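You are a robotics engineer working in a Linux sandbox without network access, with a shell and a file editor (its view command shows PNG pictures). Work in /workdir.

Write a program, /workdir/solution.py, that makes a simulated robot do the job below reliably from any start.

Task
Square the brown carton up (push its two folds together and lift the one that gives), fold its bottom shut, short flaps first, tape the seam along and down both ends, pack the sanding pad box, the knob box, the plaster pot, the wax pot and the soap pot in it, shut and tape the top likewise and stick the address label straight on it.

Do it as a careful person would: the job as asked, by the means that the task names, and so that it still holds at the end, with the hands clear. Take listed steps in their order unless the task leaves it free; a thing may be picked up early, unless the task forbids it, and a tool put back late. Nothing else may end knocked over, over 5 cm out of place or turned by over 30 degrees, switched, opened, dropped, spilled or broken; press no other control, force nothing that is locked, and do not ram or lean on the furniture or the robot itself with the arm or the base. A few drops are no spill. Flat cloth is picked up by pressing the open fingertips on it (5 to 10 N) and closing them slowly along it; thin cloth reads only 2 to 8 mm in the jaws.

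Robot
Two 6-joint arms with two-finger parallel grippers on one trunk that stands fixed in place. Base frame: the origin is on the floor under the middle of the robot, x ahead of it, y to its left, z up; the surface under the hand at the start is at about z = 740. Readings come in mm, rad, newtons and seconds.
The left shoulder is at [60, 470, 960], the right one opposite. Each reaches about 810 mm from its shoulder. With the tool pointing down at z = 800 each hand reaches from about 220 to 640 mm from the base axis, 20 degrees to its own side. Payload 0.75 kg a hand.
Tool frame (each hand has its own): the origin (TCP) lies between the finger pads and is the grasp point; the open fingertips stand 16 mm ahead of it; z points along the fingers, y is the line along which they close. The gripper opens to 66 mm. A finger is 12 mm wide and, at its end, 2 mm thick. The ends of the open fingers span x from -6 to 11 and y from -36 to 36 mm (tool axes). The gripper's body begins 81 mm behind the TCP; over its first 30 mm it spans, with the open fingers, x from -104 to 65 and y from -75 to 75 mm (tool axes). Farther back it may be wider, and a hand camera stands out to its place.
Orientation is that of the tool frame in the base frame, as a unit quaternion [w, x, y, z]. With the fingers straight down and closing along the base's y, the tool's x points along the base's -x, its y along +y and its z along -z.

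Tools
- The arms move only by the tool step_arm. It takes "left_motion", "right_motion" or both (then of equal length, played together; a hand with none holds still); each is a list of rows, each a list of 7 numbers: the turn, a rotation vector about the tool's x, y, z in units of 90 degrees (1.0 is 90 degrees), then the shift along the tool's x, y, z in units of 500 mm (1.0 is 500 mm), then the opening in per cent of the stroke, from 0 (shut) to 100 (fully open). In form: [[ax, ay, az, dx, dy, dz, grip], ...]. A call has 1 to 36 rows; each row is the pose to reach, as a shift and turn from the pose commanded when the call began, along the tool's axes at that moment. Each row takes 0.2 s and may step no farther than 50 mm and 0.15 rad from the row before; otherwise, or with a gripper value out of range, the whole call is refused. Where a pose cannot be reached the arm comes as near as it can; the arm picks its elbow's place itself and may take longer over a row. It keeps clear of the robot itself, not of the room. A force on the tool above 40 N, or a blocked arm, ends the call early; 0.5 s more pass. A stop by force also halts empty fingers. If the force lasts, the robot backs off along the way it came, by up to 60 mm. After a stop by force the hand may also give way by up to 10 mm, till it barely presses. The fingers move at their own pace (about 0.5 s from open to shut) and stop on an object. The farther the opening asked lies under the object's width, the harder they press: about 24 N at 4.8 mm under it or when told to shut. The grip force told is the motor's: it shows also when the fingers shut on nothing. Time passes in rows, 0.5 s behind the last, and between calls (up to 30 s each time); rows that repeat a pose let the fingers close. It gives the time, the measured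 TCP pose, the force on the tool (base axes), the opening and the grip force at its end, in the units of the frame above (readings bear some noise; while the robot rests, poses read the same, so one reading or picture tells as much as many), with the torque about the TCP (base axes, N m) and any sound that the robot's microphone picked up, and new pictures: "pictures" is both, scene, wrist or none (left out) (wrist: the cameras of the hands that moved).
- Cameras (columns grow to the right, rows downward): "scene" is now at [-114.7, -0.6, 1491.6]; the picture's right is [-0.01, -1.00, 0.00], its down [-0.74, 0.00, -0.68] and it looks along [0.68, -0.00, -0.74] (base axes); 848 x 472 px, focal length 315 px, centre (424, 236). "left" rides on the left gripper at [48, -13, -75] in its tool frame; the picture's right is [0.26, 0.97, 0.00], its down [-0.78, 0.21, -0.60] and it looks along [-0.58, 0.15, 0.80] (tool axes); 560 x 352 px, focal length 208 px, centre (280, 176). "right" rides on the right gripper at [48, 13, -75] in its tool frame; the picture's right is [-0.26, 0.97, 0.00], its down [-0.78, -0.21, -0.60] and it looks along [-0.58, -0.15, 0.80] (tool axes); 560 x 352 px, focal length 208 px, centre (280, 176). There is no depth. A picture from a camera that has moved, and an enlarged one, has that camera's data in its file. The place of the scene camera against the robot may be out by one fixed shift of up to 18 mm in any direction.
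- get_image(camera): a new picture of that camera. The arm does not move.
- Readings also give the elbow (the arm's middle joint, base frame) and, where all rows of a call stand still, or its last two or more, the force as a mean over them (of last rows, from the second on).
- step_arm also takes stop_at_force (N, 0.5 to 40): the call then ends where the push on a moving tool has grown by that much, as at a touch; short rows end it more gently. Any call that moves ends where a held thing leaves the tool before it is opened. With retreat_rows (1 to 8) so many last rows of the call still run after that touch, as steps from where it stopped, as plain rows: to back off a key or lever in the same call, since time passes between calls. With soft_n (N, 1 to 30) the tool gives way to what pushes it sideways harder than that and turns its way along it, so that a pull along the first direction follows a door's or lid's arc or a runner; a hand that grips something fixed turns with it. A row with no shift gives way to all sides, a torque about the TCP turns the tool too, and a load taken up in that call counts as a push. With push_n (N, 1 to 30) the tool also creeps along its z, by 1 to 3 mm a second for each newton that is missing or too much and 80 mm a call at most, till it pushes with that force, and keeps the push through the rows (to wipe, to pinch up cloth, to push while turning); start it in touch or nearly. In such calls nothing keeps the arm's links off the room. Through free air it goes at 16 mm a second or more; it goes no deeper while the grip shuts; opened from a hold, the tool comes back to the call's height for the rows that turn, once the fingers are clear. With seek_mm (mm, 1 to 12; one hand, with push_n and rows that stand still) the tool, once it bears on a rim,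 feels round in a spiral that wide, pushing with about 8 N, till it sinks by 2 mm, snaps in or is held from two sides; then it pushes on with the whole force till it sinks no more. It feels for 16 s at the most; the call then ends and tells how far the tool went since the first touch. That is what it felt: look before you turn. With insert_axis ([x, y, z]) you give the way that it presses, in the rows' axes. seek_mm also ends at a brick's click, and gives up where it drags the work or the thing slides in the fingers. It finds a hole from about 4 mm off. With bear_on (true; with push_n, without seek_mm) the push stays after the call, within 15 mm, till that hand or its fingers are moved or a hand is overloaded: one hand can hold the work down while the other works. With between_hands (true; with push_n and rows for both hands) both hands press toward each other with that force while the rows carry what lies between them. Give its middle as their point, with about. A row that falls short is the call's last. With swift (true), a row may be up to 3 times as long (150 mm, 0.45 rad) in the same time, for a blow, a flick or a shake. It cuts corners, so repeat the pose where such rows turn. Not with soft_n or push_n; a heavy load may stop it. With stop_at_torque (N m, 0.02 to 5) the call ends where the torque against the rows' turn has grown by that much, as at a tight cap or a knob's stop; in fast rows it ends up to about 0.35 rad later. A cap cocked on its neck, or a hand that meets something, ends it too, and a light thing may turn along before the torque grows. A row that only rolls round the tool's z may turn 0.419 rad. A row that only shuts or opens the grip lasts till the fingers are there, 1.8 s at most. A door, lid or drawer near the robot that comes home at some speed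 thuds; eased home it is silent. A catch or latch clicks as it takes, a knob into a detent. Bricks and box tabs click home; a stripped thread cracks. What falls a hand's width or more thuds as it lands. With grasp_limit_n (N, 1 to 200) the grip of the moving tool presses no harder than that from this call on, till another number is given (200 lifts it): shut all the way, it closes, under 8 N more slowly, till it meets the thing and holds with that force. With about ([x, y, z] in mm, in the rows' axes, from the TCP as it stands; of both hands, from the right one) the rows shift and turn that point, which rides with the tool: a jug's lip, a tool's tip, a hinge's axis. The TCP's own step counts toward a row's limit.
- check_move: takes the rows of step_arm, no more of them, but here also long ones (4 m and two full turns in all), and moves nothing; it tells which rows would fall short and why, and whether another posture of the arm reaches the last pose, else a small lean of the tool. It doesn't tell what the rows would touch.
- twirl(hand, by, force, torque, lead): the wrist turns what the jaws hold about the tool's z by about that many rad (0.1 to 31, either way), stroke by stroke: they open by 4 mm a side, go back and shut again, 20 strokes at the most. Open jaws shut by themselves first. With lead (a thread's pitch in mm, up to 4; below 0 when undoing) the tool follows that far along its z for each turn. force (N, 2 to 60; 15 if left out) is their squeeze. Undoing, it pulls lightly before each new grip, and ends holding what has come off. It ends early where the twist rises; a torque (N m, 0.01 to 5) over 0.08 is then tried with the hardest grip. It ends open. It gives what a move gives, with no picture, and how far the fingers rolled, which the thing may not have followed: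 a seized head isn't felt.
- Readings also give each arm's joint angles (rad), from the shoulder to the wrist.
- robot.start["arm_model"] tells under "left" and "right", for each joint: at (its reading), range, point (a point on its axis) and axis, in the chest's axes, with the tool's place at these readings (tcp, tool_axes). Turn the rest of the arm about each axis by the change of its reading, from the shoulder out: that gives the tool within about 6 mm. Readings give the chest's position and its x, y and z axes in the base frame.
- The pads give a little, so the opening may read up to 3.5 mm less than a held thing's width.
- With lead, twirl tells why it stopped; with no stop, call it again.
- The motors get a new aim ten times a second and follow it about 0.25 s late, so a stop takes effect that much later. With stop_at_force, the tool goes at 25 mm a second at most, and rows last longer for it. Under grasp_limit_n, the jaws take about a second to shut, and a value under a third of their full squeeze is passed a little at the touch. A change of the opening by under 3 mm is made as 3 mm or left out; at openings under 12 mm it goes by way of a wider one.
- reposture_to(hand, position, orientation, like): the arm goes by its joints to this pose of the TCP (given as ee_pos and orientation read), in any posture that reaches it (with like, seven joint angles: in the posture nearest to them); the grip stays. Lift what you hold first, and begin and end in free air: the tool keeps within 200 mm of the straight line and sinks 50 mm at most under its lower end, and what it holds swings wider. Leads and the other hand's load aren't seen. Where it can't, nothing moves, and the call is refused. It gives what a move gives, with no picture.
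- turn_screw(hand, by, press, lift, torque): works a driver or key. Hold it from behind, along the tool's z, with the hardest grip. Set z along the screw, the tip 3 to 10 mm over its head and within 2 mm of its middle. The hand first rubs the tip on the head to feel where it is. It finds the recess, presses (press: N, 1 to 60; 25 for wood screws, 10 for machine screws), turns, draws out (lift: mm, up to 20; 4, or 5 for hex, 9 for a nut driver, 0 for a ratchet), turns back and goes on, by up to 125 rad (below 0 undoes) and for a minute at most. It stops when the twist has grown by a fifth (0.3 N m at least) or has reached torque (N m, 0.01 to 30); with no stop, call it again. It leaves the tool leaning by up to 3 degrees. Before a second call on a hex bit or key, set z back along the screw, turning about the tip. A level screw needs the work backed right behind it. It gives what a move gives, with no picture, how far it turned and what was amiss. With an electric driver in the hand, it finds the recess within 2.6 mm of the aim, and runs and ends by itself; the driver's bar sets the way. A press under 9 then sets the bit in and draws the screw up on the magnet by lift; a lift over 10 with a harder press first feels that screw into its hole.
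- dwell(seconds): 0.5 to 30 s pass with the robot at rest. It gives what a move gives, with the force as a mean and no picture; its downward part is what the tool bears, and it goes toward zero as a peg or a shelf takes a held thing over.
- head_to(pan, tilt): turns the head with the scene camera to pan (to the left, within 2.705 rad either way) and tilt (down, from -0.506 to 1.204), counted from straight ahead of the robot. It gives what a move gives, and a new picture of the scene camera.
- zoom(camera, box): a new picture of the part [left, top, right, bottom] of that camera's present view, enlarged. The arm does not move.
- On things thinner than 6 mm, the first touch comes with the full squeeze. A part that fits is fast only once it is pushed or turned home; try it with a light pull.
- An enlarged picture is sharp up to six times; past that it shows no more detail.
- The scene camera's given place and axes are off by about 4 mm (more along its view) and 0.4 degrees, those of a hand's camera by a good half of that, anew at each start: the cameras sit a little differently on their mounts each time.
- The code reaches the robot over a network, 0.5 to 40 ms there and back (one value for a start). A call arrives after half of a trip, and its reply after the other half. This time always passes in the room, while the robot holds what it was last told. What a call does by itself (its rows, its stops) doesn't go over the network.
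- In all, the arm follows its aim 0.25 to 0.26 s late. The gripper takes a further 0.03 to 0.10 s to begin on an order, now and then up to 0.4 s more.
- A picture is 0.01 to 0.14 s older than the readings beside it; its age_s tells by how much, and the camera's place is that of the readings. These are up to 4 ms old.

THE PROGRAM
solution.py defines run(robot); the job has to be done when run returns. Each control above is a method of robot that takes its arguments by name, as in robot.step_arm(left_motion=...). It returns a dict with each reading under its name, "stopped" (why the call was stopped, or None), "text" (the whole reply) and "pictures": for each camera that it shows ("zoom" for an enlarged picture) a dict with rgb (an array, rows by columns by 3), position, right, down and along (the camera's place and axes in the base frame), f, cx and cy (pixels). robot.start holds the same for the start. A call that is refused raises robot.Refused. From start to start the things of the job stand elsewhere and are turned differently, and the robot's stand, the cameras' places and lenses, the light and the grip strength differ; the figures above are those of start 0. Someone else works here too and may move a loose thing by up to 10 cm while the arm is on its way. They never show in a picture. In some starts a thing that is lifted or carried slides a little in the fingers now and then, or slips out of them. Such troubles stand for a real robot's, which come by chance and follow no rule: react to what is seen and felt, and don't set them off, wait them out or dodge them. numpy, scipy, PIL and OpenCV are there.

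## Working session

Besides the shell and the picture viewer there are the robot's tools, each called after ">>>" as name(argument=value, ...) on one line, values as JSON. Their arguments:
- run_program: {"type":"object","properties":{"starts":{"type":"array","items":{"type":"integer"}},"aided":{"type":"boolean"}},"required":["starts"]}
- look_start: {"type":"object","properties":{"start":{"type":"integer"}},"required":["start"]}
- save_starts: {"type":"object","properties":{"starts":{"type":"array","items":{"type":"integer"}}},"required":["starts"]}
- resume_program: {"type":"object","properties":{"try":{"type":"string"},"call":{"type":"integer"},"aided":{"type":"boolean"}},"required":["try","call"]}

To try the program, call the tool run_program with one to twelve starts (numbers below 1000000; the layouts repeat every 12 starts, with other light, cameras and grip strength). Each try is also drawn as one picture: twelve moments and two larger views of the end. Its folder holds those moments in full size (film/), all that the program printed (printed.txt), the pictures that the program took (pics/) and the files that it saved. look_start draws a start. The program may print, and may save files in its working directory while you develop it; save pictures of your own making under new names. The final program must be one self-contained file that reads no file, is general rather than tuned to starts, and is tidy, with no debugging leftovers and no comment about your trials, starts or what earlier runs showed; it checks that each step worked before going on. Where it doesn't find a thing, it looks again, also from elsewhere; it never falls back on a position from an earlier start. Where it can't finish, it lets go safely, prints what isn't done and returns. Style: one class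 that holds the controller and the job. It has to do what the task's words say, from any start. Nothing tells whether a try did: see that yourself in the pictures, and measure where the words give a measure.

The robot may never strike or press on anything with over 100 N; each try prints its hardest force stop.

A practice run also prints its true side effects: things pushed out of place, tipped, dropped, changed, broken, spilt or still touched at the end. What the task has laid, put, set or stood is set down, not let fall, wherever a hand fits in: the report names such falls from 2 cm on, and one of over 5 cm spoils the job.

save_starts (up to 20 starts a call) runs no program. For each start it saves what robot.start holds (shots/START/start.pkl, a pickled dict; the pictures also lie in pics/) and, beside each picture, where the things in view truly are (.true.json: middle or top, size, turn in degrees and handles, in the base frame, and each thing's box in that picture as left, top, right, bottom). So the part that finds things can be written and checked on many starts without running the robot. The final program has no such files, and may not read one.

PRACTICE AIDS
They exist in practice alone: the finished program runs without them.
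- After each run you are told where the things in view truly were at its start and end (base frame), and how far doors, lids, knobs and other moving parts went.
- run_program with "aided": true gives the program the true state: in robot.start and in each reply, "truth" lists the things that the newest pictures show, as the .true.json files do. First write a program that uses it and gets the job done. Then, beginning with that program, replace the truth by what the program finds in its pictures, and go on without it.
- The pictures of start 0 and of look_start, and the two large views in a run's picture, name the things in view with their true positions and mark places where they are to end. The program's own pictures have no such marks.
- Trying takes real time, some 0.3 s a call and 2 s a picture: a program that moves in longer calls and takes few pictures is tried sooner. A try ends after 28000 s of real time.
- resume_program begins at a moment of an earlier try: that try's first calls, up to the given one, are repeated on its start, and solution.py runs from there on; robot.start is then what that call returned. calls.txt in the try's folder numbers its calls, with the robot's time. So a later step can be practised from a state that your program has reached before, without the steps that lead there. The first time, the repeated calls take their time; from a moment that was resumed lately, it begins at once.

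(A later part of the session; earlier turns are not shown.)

```bash
cd /workdir; ls; ls src dev; wc -l src/*.py
```

```text
__pycache__
dev
pics
runs
shots
solution.py
src
start0
tmp
dev:
cal.py
cal2.py
cal3.py
calo.py
cs.py
cs2.py
cs3.py
dry.py
e1.py
e2.py
e3.py
ed.py
geo.py
harness.py
lay.py
lays.py
lg.sh
lib.py
lk.py
mk.sh
mont.py
off.py
ov.py
ov2.py
pk.py
pk2.py
rect.py
sm.sh
st.py
t.py
t2.py
t3.py
t4.py
t5.py
t6.py
t7.py
tp.sh
vk.py
vk2.py
vk3.py

src:
00_head.py
10_math.py
20_control.py
30_sight.py
40_find.py
50_square.py
55_fold.py
60_tape.py
70_pack.py
90_run.py
   62 src/00_head.py
  202 src/10_math.py
  180 src/20_control.py
  153 src/30_sight.py
  181 src/40_find.py
  107 src/50_square.py
  223 src/55_fold.py
  142 src/60_tape.py
  187 src/70_pack.py
    4 src/90_run.py
 1441 total
```

```bash
cd /workdir; cat src/00_head.py src/10_math.py src/20_control.py
```

```text
"""Make up a carton, pack it, tape it shut and label it with a two-armed robot.

Lengths are in mm, forces in N and angles in degrees; only joint angles are in rad.
"""
import re
from collections import namedtuple
from contextlib import suppress
from itertools import product
from types import SimpleNamespace

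import cv2
import numpy as np
from scipy.optimize import least_squares
from scipy.spatial.transform import Rotation

X, Y, Z = np.eye(3)
HANDS = ('left', 'right')
SIDE = {'left': 1, 'right': -1}
TABLE = 740.0
WALL, FLAP, CARD = 103.5, 85.5, 3.5      # the carton's height, and what upright or shut flaps add to it
BOTTOM_UP, UPRIGHT = 83.0, 0.0           # how much higher the carton stands on its flaps, and on its bottom
DIAGONAL = np.array([-0.846, 0.533, 0.0])   # towards its far left corner
TILTS = np.arange(0, 91, 5)
OPEN, AJAR, SHUT = ([0], [0]), (TILTS, [87]), ([90], [])   # the angles that the long and the short flaps may have
WORK_AZIMUTH = -39.0                     # turned so, and at these places, both arms reach all of the carton
WORK_PLACE = {BOTTOM_UP: np.array([398.0, -44.0]), UPRIGHT: np.array([405.0, -34.0])}

# The goods. place is where each goes in the carton: along, across and above the table. The hand barely fits
# between the flaps, so it points in at yaw from the carton's length and at lean from the vertical.
Thing = namedtuple('Thing', 'name size round colour place yaw lean', defaults=(None,) * 4)
GOODS = (Thing('sanding pad box', (85, 50, 34), False, (70, 110, 55), (69, 0, 7), 0, 28),
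         Thing('knob box', (50, 45, 40), False, (150, 52, 40), (72, 0, 41), 0, 28),
         Thing('plaster pot', (54, 54, 62), True, (212, 204, 186), (-3, 38, 3.5), 58, 32),
         Thing('wax pot', (54, 54, 40), True, (198, 160, 60), (-61, -2, 7), 5, -8),
         Thing('soap pot', (42, 42, 68), True, (66, 115, 160), (-3, -37, 3.5), -61, 27))
BOARD = TABLE + 9                        # the goods stand on it

# The tape gun, in its own axes: x from the handle to the head, z along the roll's axle.
HANDLE, ROLLER, ROLL = np.array([[-48.0, -18.5, 0.0], [141.5, -50.5, 0.0], [38.0, 9.5, 0.0]])
GUN_PARTS = ((Thing('roll', (106, 106, 56), True), (38, 9.5, -29)),
             (Thing('handle', (130, 22, 43), False), (-88, -18.5, -29)))
RED, WHITE = (165, 35, 30), (225, 222, 220)

# The arms.
SHOULDER = np.array([60.0, 470.0, 960.0])
UPPER_ARM = np.array([59.55, 0.0, 300.0])
FOREARM, WRIST_TO_TOOL = 300.0, 199.7
SPAN = 597.0                                          # the most that is asked from the shoulder to the wrist
TOOL_IN_WRIST = np.array([[0.0, 0, 1], [0, 1, 0], [-1, 0, 0]])
JOINT_MIN = np.array([-3.0, -1.77, 0.35, -3.0, 0.15, -3.0])   # short of a straight elbow or wrist
JOINT_MAX = np.array([3.0, 1.17, 3.05, 3.0, 2.15, 3.0])
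DEAD_BAND = np.array([4, 10, 5, 3, 2, 6]) / 1000      # rad that a joint trails its command
STIFFNESS = np.array([55, 280, 280, 25, 100, 25.0])   # N m per rad
FINGERTIP = np.array([2.0, 0.0, 16.0])                # in the tool's axes
HAND_CAMERA = np.array([48.0, 0.0, -75.0])
STILL = 1.0                                           # seconds until a picture shows a moved arm at rest
PARKED = np.radians([-30, -35, 130, 0, 85, 0])
CALIBRATION_POSES = np.radians([
    [34, 44, 43, -20, 95, -118], [38, -9, 127, -28, 30, -89], [9, 1, 112, 13, 65, -72],
    [55, 5, 105, -30, 73, -33], [30, 25, 76, 35, 98, 31], [21, 17, 107, 64, 38, 64],
    [25, 35, 58, 25, 82, 134]])

# A pose of the tool with the opening (per cent) and the force to exert; None keeps the last value.
Way = namedtuple('Way', 'p R grip push', defaults=(None,) * 4)
# A picture and its camera; the columns of axes are right, down and along.
View = namedtuple('View', 'rgb origin axes f centre')
# How a thing looks, in its own axes: its edges, points of it that have a colour, and the edges that each flap may have.
Shape = namedtuple('Shape', 'lines spots colour flaps', defaults=(None, None, ()))
# The pose of the lifted tape gun in the tool's axes.
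GUN_IN_HAND = Way(np.array([46.8, -18.0, 30.8]), np.array([[0.6756, 0, 0.7373], [0, -1, 0], [0.7373, 0, -0.6756]]))


class Trouble(Exception):
    """A step of the job did not work."""


class Stopped(Trouble):
    """A move did not run to its end."""


def vec(*values):
    return np.array(values, float)


def unit(v):
    return np.asarray(v, float) / np.linalg.norm(v)


def turn(axis, degrees):
    return Rotation.from_rotvec(unit(axis) * np.radians(degrees)).as_matrix()


def rotvec(R):
    return Rotation.from_matrix(R).as_rotvec()


def from_rotvec(v):
    return Rotation.from_rotvec(v).as_matrix()


def heading(azimuth, dip=0.0):
    """The direction at this azimuth (from x to the left) and this far below the horizontal."""
    a, d = np.radians([azimuth, dip])
    return vec(np.cos(a) * np.cos(d), np.sin(a) * np.cos(d), -np.sin(d))


def azimuth_of(v):
    return float(np.degrees(np.arctan2(v[1], v[0])))


def wrap(degrees, period=360.0):
    return (degrees + period / 2) % period - period / 2


def frame(z, x=None, y=None):
    """The axes whose z is given and whose x (or y) lies as near as it can to the given one."""
    z = unit(z)
    x = unit(np.cross(y, z) if x is None else x - z * (z @ x))
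    return np.c_[x, np.cross(z, x), z]


def tip_at(p, R, grip=None, push=None, point=FINGERTIP):
    """The way point that brings this point of the tool to p."""
    return Way(np.asarray(p, float) - R @ point, R, grip, push)


def about(i, rad):
    """The rotation about coordinate axis i."""
    c, s, j, k = np.cos(rad), np.sin(rad), (i + 1) % 3, (i + 2) % 3
    R = np.eye(3)
    R[j, j], R[j, k], R[k, j], R[k, k] = c, -s, s, c
    return R


def forward(hand, q):
    """The tool's pose at these joint angles."""
    s = -SIDE[hand]
    upper = about(2, s * q[0]) @ about(1, q[1])
    fore = upper @ about(1, q[2] - np.pi / 2)
    last = fore @ about(0, s * q[3]) @ about(1, q[4]) @ about(0, s * q[5])
    wrist = SHOULDER * vec(1, -s, 1) + upper @ UPPER_ARM + fore[:, 0] * FOREARM
    return wrist + last[:, 0] * WRIST_TO_TOOL, last @ TOOL_IN_WRIST


def inverse(hand, p, R):
    """The joint angles for a pose, with the elbow up and the wrist bent down; limits are not looked at."""
    s = -SIDE[hand]
    wrist = p - R[:, 2] * WRIST_TO_TOOL - SHOULDER * vec(1, -s, 1)
    swivel, out = np.arctan2(wrist[1], wrist[0]), np.hypot(wrist[0], wrist[1])
    upper, span = np.linalg.norm(UPPER_ARM), np.linalg.norm(wrist)
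    cosine = (upper ** 2 + span ** 2 - FOREARM ** 2) / (2 * upper * span)
    if abs(cosine) > 1:
        raise Trouble(f'the {hand} arm cannot reach {np.round(p)}')
    lean = np.arctan2(out, wrist[2]) - np.arccos(cosine) - np.arctan2(UPPER_ARM[0], UPPER_ARM[2])
    elbow = about(1, lean) @ UPPER_ARM
    pitch = np.arctan2(elbow[2] - wrist[2], out - elbow[0])
    M = (about(2, swivel) @ about(1, pitch)).T @ R @ TOOL_IN_WRIST.T
    return vec(s * swivel, lean, pitch + np.pi / 2 - lean, s * np.arctan2(M[1, 0], -M[2, 0]),
               np.arccos(np.clip(M[0, 0], -1, 1)), s * np.arctan2(M[0, 1], M[0, 2]))


def lean_into_reach(hand, way, point=0 * Z):
    """The way point, leant a little about this point of the tool where the arm would be stretched out."""
    pivot = way.p + way.R @ point
    wrist, shoulder = way.p - way.R[:, 2] * WRIST_TO_TOOL - pivot, SHOULDER * vec(1, SIDE[hand], 1) - pivot
    a, b = np.linalg.norm(wrist), np.linalg.norm(shoulder)
    now, most = np.arccos(np.clip(vec(wrist @ shoulder, (a * a + b * b - SPAN ** 2) / 2) / (a * b), -1, 1))
    if now <= most:
        return way
    R = from_rotvec(unit(np.cross(wrist, shoulder)) * min(now - most, 0.2)) @ way.R
    return way._replace(p=pivot - R @ point, R=R)


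def ease(hand, path):
    """How far, in rad, the arm stays from its limits along a path; below zero it cannot follow it."""
    poses = [path[0][:2]]
    for way in path[1:]:
        p, R = poses[-1]
        spin = rotvec(R.T @ way.R)
        count = int(max(np.linalg.norm(way.p - p) / 25, np.linalg.norm(spin) / 0.12)) + 1
        poses += [(p + f * (way.p - p), R @ from_rotvec(f * spin)) for f in np.arange(1, count + 1) / count]
    try:
        q = np.unwrap([inverse(hand, *lean_into_reach(hand, Way(p, R))[:2]) for p, R in poses], axis=0)
    except Trouble:
        return -1.0
    return min((q - JOINT_MIN).min(), (JOINT_MAX - q).min())


def jacobian(hand, q, point):
    """The shift in m of a point of the tool for each rad of each joint."""
    places = np.array([p + R @ point for p, R in (forward(hand, q + d) for d in np.eye(7, 6) * 1e-5)])
    return (places[:6] - places[6]).T * 100


def project(view, points):
    d = (np.asarray(points, float) - view.origin) @ view.axes
    return view.centre + view.f * d[..., :2] / np.maximum(d[..., 2:], 1e-3)


def cast(view, pixels, z):
    """Where the rays through these pixels meet the height z."""
    d = (np.asarray(pixels, float) - view.centre) / view.f
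    d = np.concatenate([d, np.ones_like(d[..., :1])], -1) @ view.axes.T
    return view.origin + d * ((z - view.origin[2]) / d[..., 2])[..., None]


def sample(image, pixels):
    """The image at a two-dimensional array of pixel places; zero outside it."""
    return cv2.remap(image, pixels.astype(np.float32) - 0.5, None, cv2.INTER_LINEAR)


def chain(*points):
    """The lines from each point to the next."""
    return list(zip(points, points[1:]))


def ring(centre, radius, first=0.0, last=360.0, count=12):
    return [centre + radius * heading(azimuth) for azimuth in np.linspace(first, last, count + 1)]


def rectangle(centre, length, width):
    return [centre + vec(x * length, y * width, 0) / 2 for x, y in ((-1, -1), (1, -1), (1, 1), (-1, 1), (-1, -1))]


def box_edges(corners, eye):
    """The edges that are seen from eye of an upright box with these top corners round the z axis."""
    lines = chain(*corners)
    for a, b in chain(*corners):
        if (eye - a)[:2] @ (a + b)[:2] > 0:
            lines += chain(a, a - a * Z, b - b * Z, b)
    return lines


def flap_edges(side, height, angles):
    """The edges, at each angle, of the flap that is hinged at this height on the carton's side at this azimuth."""
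    out, half = (85, 122) if side % 180 else (120, 82)
    along, edges = half * heading(side + 90), []
    for angle in angles:
        hinge = out * heading(side) + (height - 1) * Z + CARD * heading(side, -angle)
        end = hinge + 85 * heading(side, -90 - angle)
        edges.append(chain(hinge - along, end - along, end + along, hinge + along, hinge - along))
    return np.array(edges)


def hand_outline(gap):
    """Points on the underside of the gripper, in the tool's axes."""
    fingers = [(x * (6 + back / 3), y * (gap / 2 + 2 + 0.36 * back), -back)
               for x, y, back in product((-1, 0, 1), (-1, 1), range(0, 80, 10))]
    rail = product((-24, 20), range(-75, 76, 15), [-88])
    cameras = [*product((38, 63), (-25, 0, 25), [-82]), *product([-103], (-22, 22), [-112])]
    return FINGERTIP + [*fingers, *rail, *cameras]


def room_round(things, points):
    """How near a set of points comes to any of these pairs of a standing thing and its pose."""
    room = np.inf
    for thing, pose in things:
        x, y, z = np.moveaxis((points - pose.p) @ pose.R, -1, 0)
        length, width, height = thing.size
        beside = np.hypot(x, y) - length / 2 if thing.round else np.maximum(abs(x) - length / 2, abs(y) - width / 2)
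        room = np.minimum(room, np.maximum(beside, z - height).min(-1))
    return room


class Packer:
    """The controller of both arms, the robot's sight and the job."""

    def __init__(self, robot):
        self.robot = robot
        self.reading = robot.start
        self.scene_error = np.zeros(6)
        self.carton = None   # where the carton was last seen or put
        self.gun = None      # where the gun belongs
        self.rips = 0        # how often the tape has been heard to come off its roll
        self.arms = {}
        for hand in HANDS:
            self.arms[hand] = SimpleNamespace(offset=np.zeros(6), mount=np.zeros(6), bias=np.zeros(6), grip=100.0,
                                              load=None, weight=0.0, contact=np.zeros(3))
            self.adopt_pose(hand)

    # ---------------------------------------------------------------- arm control

    def call(self, control, **arguments):
        reply = getattr(self.robot, control)(**arguments)
        if 'left_ee_pos' in reply:
            self.reading = reply
            self.rips += len(re.findall(r'\brip\b', reply['text']))
        return reply

    def read_pose(self, hand):
        w, x, y, z = self.reading[hand + '_orientation']
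        return vec(*self.reading[hand + '_ee_pos']), Rotation.from_quat([x, y, z, w]).as_matrix()

    def read_joints(self, hand):
        return np.delete(vec(*self.reading[hand + '_joint angles']), 2)

    def joints(self, hand):
        """The true joint angles."""
        return self.read_joints(hand) + self.arms[hand].offset

    def pose(self, hand):
        """The true pose of the tool."""
        p, R = self.read_pose(hand)
        (p0, R0), (p1, R1) = forward(hand, self.read_joints(hand)), forward(hand, self.joints(hand))
        return p + p1 - p0, R1 @ R0.T @ R

    def point(self, hand, point=FINGERTIP):
        p, R = self.pose(hand)
        return p + R @ point

    def width(self, hand):
        return self.reading[hand + '_grip_width']

    def adopt_pose(self, hand, stopped=True):
        """Go on from the measured pose; after a stop the robot, too, takes it as the commanded one."""
        arm = self.arms[hand]
        if stopped:
            arm.command = self.read_pose(hand)
        arm.way = Way(*self.pose(hand), arm.grip, np.zeros(3))
        arm.q = inverse(hand, arm.way.p, arm.way.R)
        arm.trend, arm.bias = np.zeros((2, 6))

    def command_for(self, hand, way):
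        """The command that brings the soft, rubbing joints to a way point with its force."""
        arm = self.arms[hand]
        way = lean_into_reach(hand, way, arm.contact)
        q = inverse(hand, way.p, way.R)
        arm.trend = np.clip(arm.trend + (q - arm.q) / 0.002, -1, 1)
        arm.q, arm.way, arm.grip = q, way, way.grip
        q = q - arm.offset + arm.bias + DEAD_BAND * arm.trend
        if way.push.any() or arm.weight:
            q = q + jacobian(hand, arm.q, arm.contact).T @ (way.push + arm.weight * Z) / STIFFNESS
        arm.command = forward(hand, q)
        return arm.command

    def rows_through(self, paths, step, swing, ramp):
        """Way points for the hands, cut into rows that run together."""
        rows = {hand: [self.arms[hand].way] for hand in paths}
        for i in range(max(map(len, paths.values()))):
            legs, count = {}, 1
            for hand, path in paths.items():
                old = rows[hand][-1]
                new = Way(*(o if n is None else n for o, n in zip(old, path[min(i, len(path) - 1)])))
                legs[hand] = old, new, rotvec(old.R.T @ new.R)
                need = (np.linalg.norm(new.p - old.p) / step, np.degrees(np.linalg.norm(legs[hand][2])) / swing,
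                        np.linalg.norm(new.push - old.push) / 6)
                count = max(count, int(np.ceil(max(need) - 1e-6)))
            for hand, (old, new, spin) in legs.items():
                for f in np.arange(1, count + 1) / count:
                    rows[hand].append(Way(old.p + f * (new.p - old.p), old.R @ from_rotvec(f * spin),
                                          old.grip + f * (new.grip - old.grip) if ramp else new.grip,
                                          old.push + f * (new.push - old.push)))
        return {hand: path[1:] for hand, path in rows.items()}

    def motion(self, hand, ways):
        """Way points as the rows of step_arm."""
        p0, R0 = self.arms[hand].command
        commands = [(*self.command_for(hand, way), way.grip) for way in ways]
        return [np.r_[rotvec(R0.T @ R) / (np.pi / 2), (p - p0) @ R0 / 500, grip].tolist() for p, R, grip in commands]

    def move(self, left=None, right=None, step=30.0, swing=6.5, ramp=False, **options):
        """Move through way points in straight lines."""
        paths = {hand: [path] if isinstance(path, Way) else path
                 for hand, path in zip(HANDS, (left, right)) if path is not None}
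        rows = self.rows_through(paths, step, swing, ramp)
        while count := min(map(len, rows.values())):
            motions = {hand + '_motion': self.motion(hand, ways[:36]) for hand, ways in rows.items()}
            reply, done = self.call('step_arm', **motions, **options), 36
            lost = re.search(r'row (\d+) \((\w+) hand\): the held thing left', reply['stopped'] or '')
            if lost and not self.arms[lost[2]].load:   # only a flap has left the open fingers
                rows = {hand: rows.get(hand, count * [arm.way]) for hand, arm in self.arms.items()}
                done = max(int(lost[1]) - 2, 0)
                for hand, arm in self.arms.items():
                    arm.command = self.read_pose(hand)
            elif reply['stopped'] or 'out of reach' in reply['text']:
                for hand in HANDS if reply['stopped'] else rows:
                    self.adopt_pose(hand)
                raise Stopped(reply['stopped'] or 'an arm fell short')
            rows = {hand: ways[done:] for hand, ways in rows.items()}

    def shift(self, left=None, right=None, **options):
        ways = {hand: Way(self.arms[hand].way.p + by) for hand, by in zip(HANDS, (left, right)) if by is not None}
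        self.move(**ways, **options)

    def settle(self, *hands, within=1.5):
        """Close the loop on the measured joints until the hands stand where they are wanted."""
        for _ in range(3):
            ways = {}
            for hand in hands:
                arm, (p, R) = self.arms[hand], self.pose(hand)
                if np.linalg.norm(p - arm.way.p) < within and np.linalg.norm(rotvec(R.T @ arm.way.R)) < 0.02:
                    continue
                error = np.clip(arm.q - inverse(hand, p, R), -0.03, 0.03)
                large = np.abs(error) > vec(1.2, 1.2, 1.5, 8, 3, 8) / 1000
                reverses = large & (np.sign(error) * arm.trend < 0.9)
                arm.bias = np.clip(arm.bias + large * np.where(reverses, 0.6, 0.9) * error, -0.04, 0.04)
                arm.trend = np.where(reverses, 0.8 * np.sign(error), arm.trend)
                ways[hand] = arm.way
            if not ways:
                return
            self.move(**ways)

    def swing_to(self, left=None, right=None, grip=None):
        """Move the joints straight to these angles."""
        goals = {hand: q for hand, q in zip(HANDS, (left, right)) if q is not None}
        count = 1
        for hand, q in goals.items():
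            poses = [forward(hand, c) for c in np.linspace(self.arms[hand].q, q, 21)]
            for (p0, R0), (p1, R1) in zip(poses, poses[1:]):
                need = max(np.linalg.norm(p1 - p0) / 36, np.linalg.norm(rotvec(R0.T @ R1)) / 0.12)
                count = max(count, int(np.ceil(20 * need)), int(np.abs(q - self.arms[hand].q).max() / 0.15))
        paths = {hand: [Way(*forward(hand, c), grip, np.zeros(3))
                        for c in np.linspace(self.arms[hand].q, q, count + 1)[1:]] for hand, q in goals.items()}
        self.move(**paths, step=40, swing=7.5)

    def enter(self, left=None, right=None, grip=None):
        """Swing the hands to the start of their paths, after checking that they can follow them."""
        paths = {hand: path for hand, path in zip(HANDS, (left, right)) if path is not None}
        if any(ease(hand, path) < 0 for hand, path in paths.items()):
            raise Trouble('the work lies out of reach')
        self.swing_to(**{hand: inverse(hand, *lean_into_reach(hand, path[0])[:2]) for hand, path in paths.items()},
                      grip=grip)

    def park(self, *hands):
        for hand in hands or HANDS:
            self.arms[hand].bias = np.zeros(6)
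        self.swing_to(**{hand: PARKED for hand in hands or HANDS})

    @staticmethod
    def per_hand(stages):
        """A list of way points for both hands, as one path for each hand."""
        return {hand: [stage[hand] for stage in stages] for hand in stages[0]}

    def touch(self, hand, by, force=9.0):
        """Creep on until something is touched; tell whether it was."""
        try:
            self.shift(**{hand: by}, step=3, stop_at_force=force)
        except Stopped:
            return True
        return False

    def wait(self, seconds):
        self.call('dwell', seconds=seconds)
```

```bash
cd /workdir; cat src/60_tape.py
```

```text
    # ---------------------------------------------------------------- taping

    @staticmethod
    def over_handle(gun, height, grip=None, back=0.0):
        """The right hand over the lying gun's handle, with its large camera towards the handle's end."""
        return Way(gun.p + gun.R @ (HANDLE + vec(back, 0, height)), frame(-Z, x=gun.R[:, 0]), grip)

    def take_gun(self):
        """Lift the gun by its handle; its head sinks until the handle rests against the gripper."""
        arm = self.arms['right']
        for _ in range(3):
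            gun = self.see_gun()
            self.enter(right=[self.over_handle(gun, height) for height in (230, -6)], grip=70.0)
            self.move(right=self.over_handle(gun, 70))
            self.settle('right')
            seen = self.gun_below(gun)
            if seen:
                gun = seen
                self.move(right=self.over_handle(gun, -6), step=12)
                self.settle('right')
                self.move(right=Way(grip=0.0))
                if 17 < self.width('right') < 27:
                    break
                self.move(right=Way(grip=70.0))
            self.move(right=self.over_handle(gun, 230))
            self.park('right')
        else:
            raise Trouble('the tape gun could not be gripped')
        self.gun, arm.load = gun, self.put_gun_back
        path = [self.over_handle(gun, height, back=back) for back, height in ((15, 60), (45, 120), (75, 165), (75, 260))]
        self.move(right=path, step=12)
        self.move(right=Way(R=turn(gun.R[:, 1], -32) @ path[-1].R))
        arm.contact, arm.weight, arm.bias = GUN_IN_HAND.p + GUN_IN_HAND.R @ ROLLER, 4.0, np.zeros(6)

    @staticmethod
    def gun_way(roller, travel, tilt, push=0 * Z):
        """The way point that holds the gun's roller there, with the handle leading at this tilt."""
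        s, c = np.sin(np.radians(tilt)), np.cos(np.radians(tilt))
        R = np.c_[-s * Z - c * travel, c * Z - s * travel, np.cross(Z, travel)] @ GUN_IN_HAND.R.T
        return tip_at(roller, R, None, push, GUN_IN_HAND.p + GUN_IN_HAND.R @ ROLLER)

    def put_gun_back(self):
        """Set the gun's head on the table and lower the handle until the gun lies where it lay."""
        arm, gun = self.arms['right'], self.gun
        path = [self.over_handle(gun, height, back=back) for back, height in ((75, 260), (75, 165), (75, 135))]
        self.enter(right=path)
        self.move(right=path[1], step=20)
        self.settle('right', within=3)
        self.move(right=path[2], step=8)
        arm.weight, arm.contact = 0.0, np.zeros(3)
        self.move(right=[self.over_handle(gun, height, back=back) for back, height in ((36, 92), (9, 46), (-3, 8))],
                  step=10)
        self.settle('right', within=3)
        self.move(right=self.over_handle(gun, -4, back=-5), step=4)
        self.move(right=Way(grip=70.0))
        arm.load = None
        self.move(right=self.over_handle(gun, 200), step=25)
        self.park('right')

    def draw_tape(self, rim):
        """Roll the tape up the right end, along the seam and down the left end, and tear it off there."""
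        u, lane, aside = rim.R[:, 0], np.zeros(3), np.zeros(3)

        def roller(along, up, tilt, inward=0.0, down=0.0):
            return self.gun_way(rim.p + rim.R @ (vec(along, 0, up) + lane + aside), -u, tilt,
                                rim.R @ vec(-np.sign(along) * inward, 0, -down))

        def roll(*stages, step=5, steer=Y):
            self.move(right=[roller(*stage) for stage in stages], step=step)
            along, up = stages[-1][:2]
            reached = (self.point('right', self.arms['right'].contact) - rim.p) @ rim.R
            aside[:] = np.clip(aside - 0.7 * steer * (reached - vec(along, 0, up) - lane), -22, 22)
            return reached

        def steady(along, across, up, azimuth=-54, dip=45, grip=0.0, force=0.0):
            return tip_at(rim.p + rim.R @ vec(along, across, up), rim.R @ frame(heading(azimuth, dip), x=-Z), grip,
                          -force * Z)

        self.enter(right=[roller(190, 30, 85), roller(150, -49, 85)])
        for lane[1], force in ((0, 4), (10, 5), (-10, 5), (20, 5)):
            self.move(right=[roller(175, -20, 85), roller(150, -49, 85)], step=15)
            self.settle('right')
            self.rips = 0
            roll((135.5, -49, 85), (135.5, -49, 85, force), step=4)
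            roll((135.5, -8, 85, force))
            if self.rips:
                break
            aside[:] = 0
        else:
            raise Trouble('the tape does not take hold')
        roll((135.5, 0, 85, 3.5), (132, 8.5, 84, 2.5, 4), (123.5, 12, 80, 0, 6), step=4)
        roll((114, 12, 55, 0, 8), (90, 12, 55, 0, 8), step=4)
        roll((54, 12, 55, 0, 8))
        self.move(left=[steady(-78, 0, 18, 0, 42, 85.0), steady(-100, 15, 40, 0, 42), steady(-100, 100, 45, 0, 55),
                        steady(-70, 110, 45, -40, 58), steady(-10, 66, 25)], step=20)
        self.move(left=steady(-10, 62, 0, force=10), step=6)
        roll((-30, 12, 55, 0, 8), step=8)
        roll((-105, 12, 48, 0, 8), step=8)
        roll((-123.5, 12, 44, 0, 8), (-133, 9, 40, 0, 6), (-136, 2, 40, 0, 3), step=4)
        for along in range(-137, -180, -7):   # the gun gives in the grip, so the edge is felt for
            if roll((along, -6, 40, 0, 1), step=3)[2] < -1:
                break
        aside[1:] += -6, -12
        self.rips = 0
        for up in (-9, -18, -25, -32, -39):
            roll((-135.5, up, 40, 5), step=4, steer=Y + Z)
            if self.rips and up < -20:
                break
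        roll((-135.5, up, 58, 3))
        self.move(right=[roller(-175, up + 8, 65), roller(-210, 20, 74)], step=10)
        self.move(left=steady(-10, 90, 40), right=roller(-195, 55, 78))
        self.shift(left=vec(-20, 150, 60))
        self.park('left')
        self.move(right=roller(150, 60, 85))

    @staticmethod
    def tape_seen(view, carton, track):
        """For each point of a line on the carton, whether it is more orange than the card on both sides."""
        points = np.array(track)[:, None] + np.outer((-48, -40, -10, -5, 5, 10, 40, 48), Y)
        colours = sample(cv2.blur(view.rgb, (3, 3)), project(view, carton.p + points @ carton.R.T)) + 10.0
        orange = np.log(colours[..., 0] / colours[..., 2])
        return np.median(orange[:, 2:6], 1) - np.median(orange[:, [0, 1, 6, 7]], 1) > 0.15

    def check_tape(self, base):
        """See that the tape lies along the whole seam and down both ends."""
        carton, top = self.see_carton(base, SHUT), base + WALL + 2
        ends = [[(along, 0, top - depth) for depth in range(8, 30, 4)] for along in (-123.5, 123.5)]
        seam = [(along, 0, top) for along in range(-114, 115, 6)]
        near = self.look_at(carton.p + top * Z, (290, 290, 120))
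        behind = self.look_towards('right', carton.p + carton.R @ ends[1][3], azimuth_of(carton.R[:, 0]) + 140, 35, 160)
        for part, view, track in (('seam', near, seam), ('left end', near, ends[0]), ('right end', behind, ends[1])):
            if self.tape_seen(view, carton, track).mean() < 0.8:
                raise Trouble(f'tape is missing on the {part}')

    def seal(self, base):
        """Shut the long flaps and tape them."""
        rim = self.shut_long_flaps(base)
        self.take_gun()
        self.draw_tape(rim)
        self.put_gun_back()
        self.check_tape(base)
```

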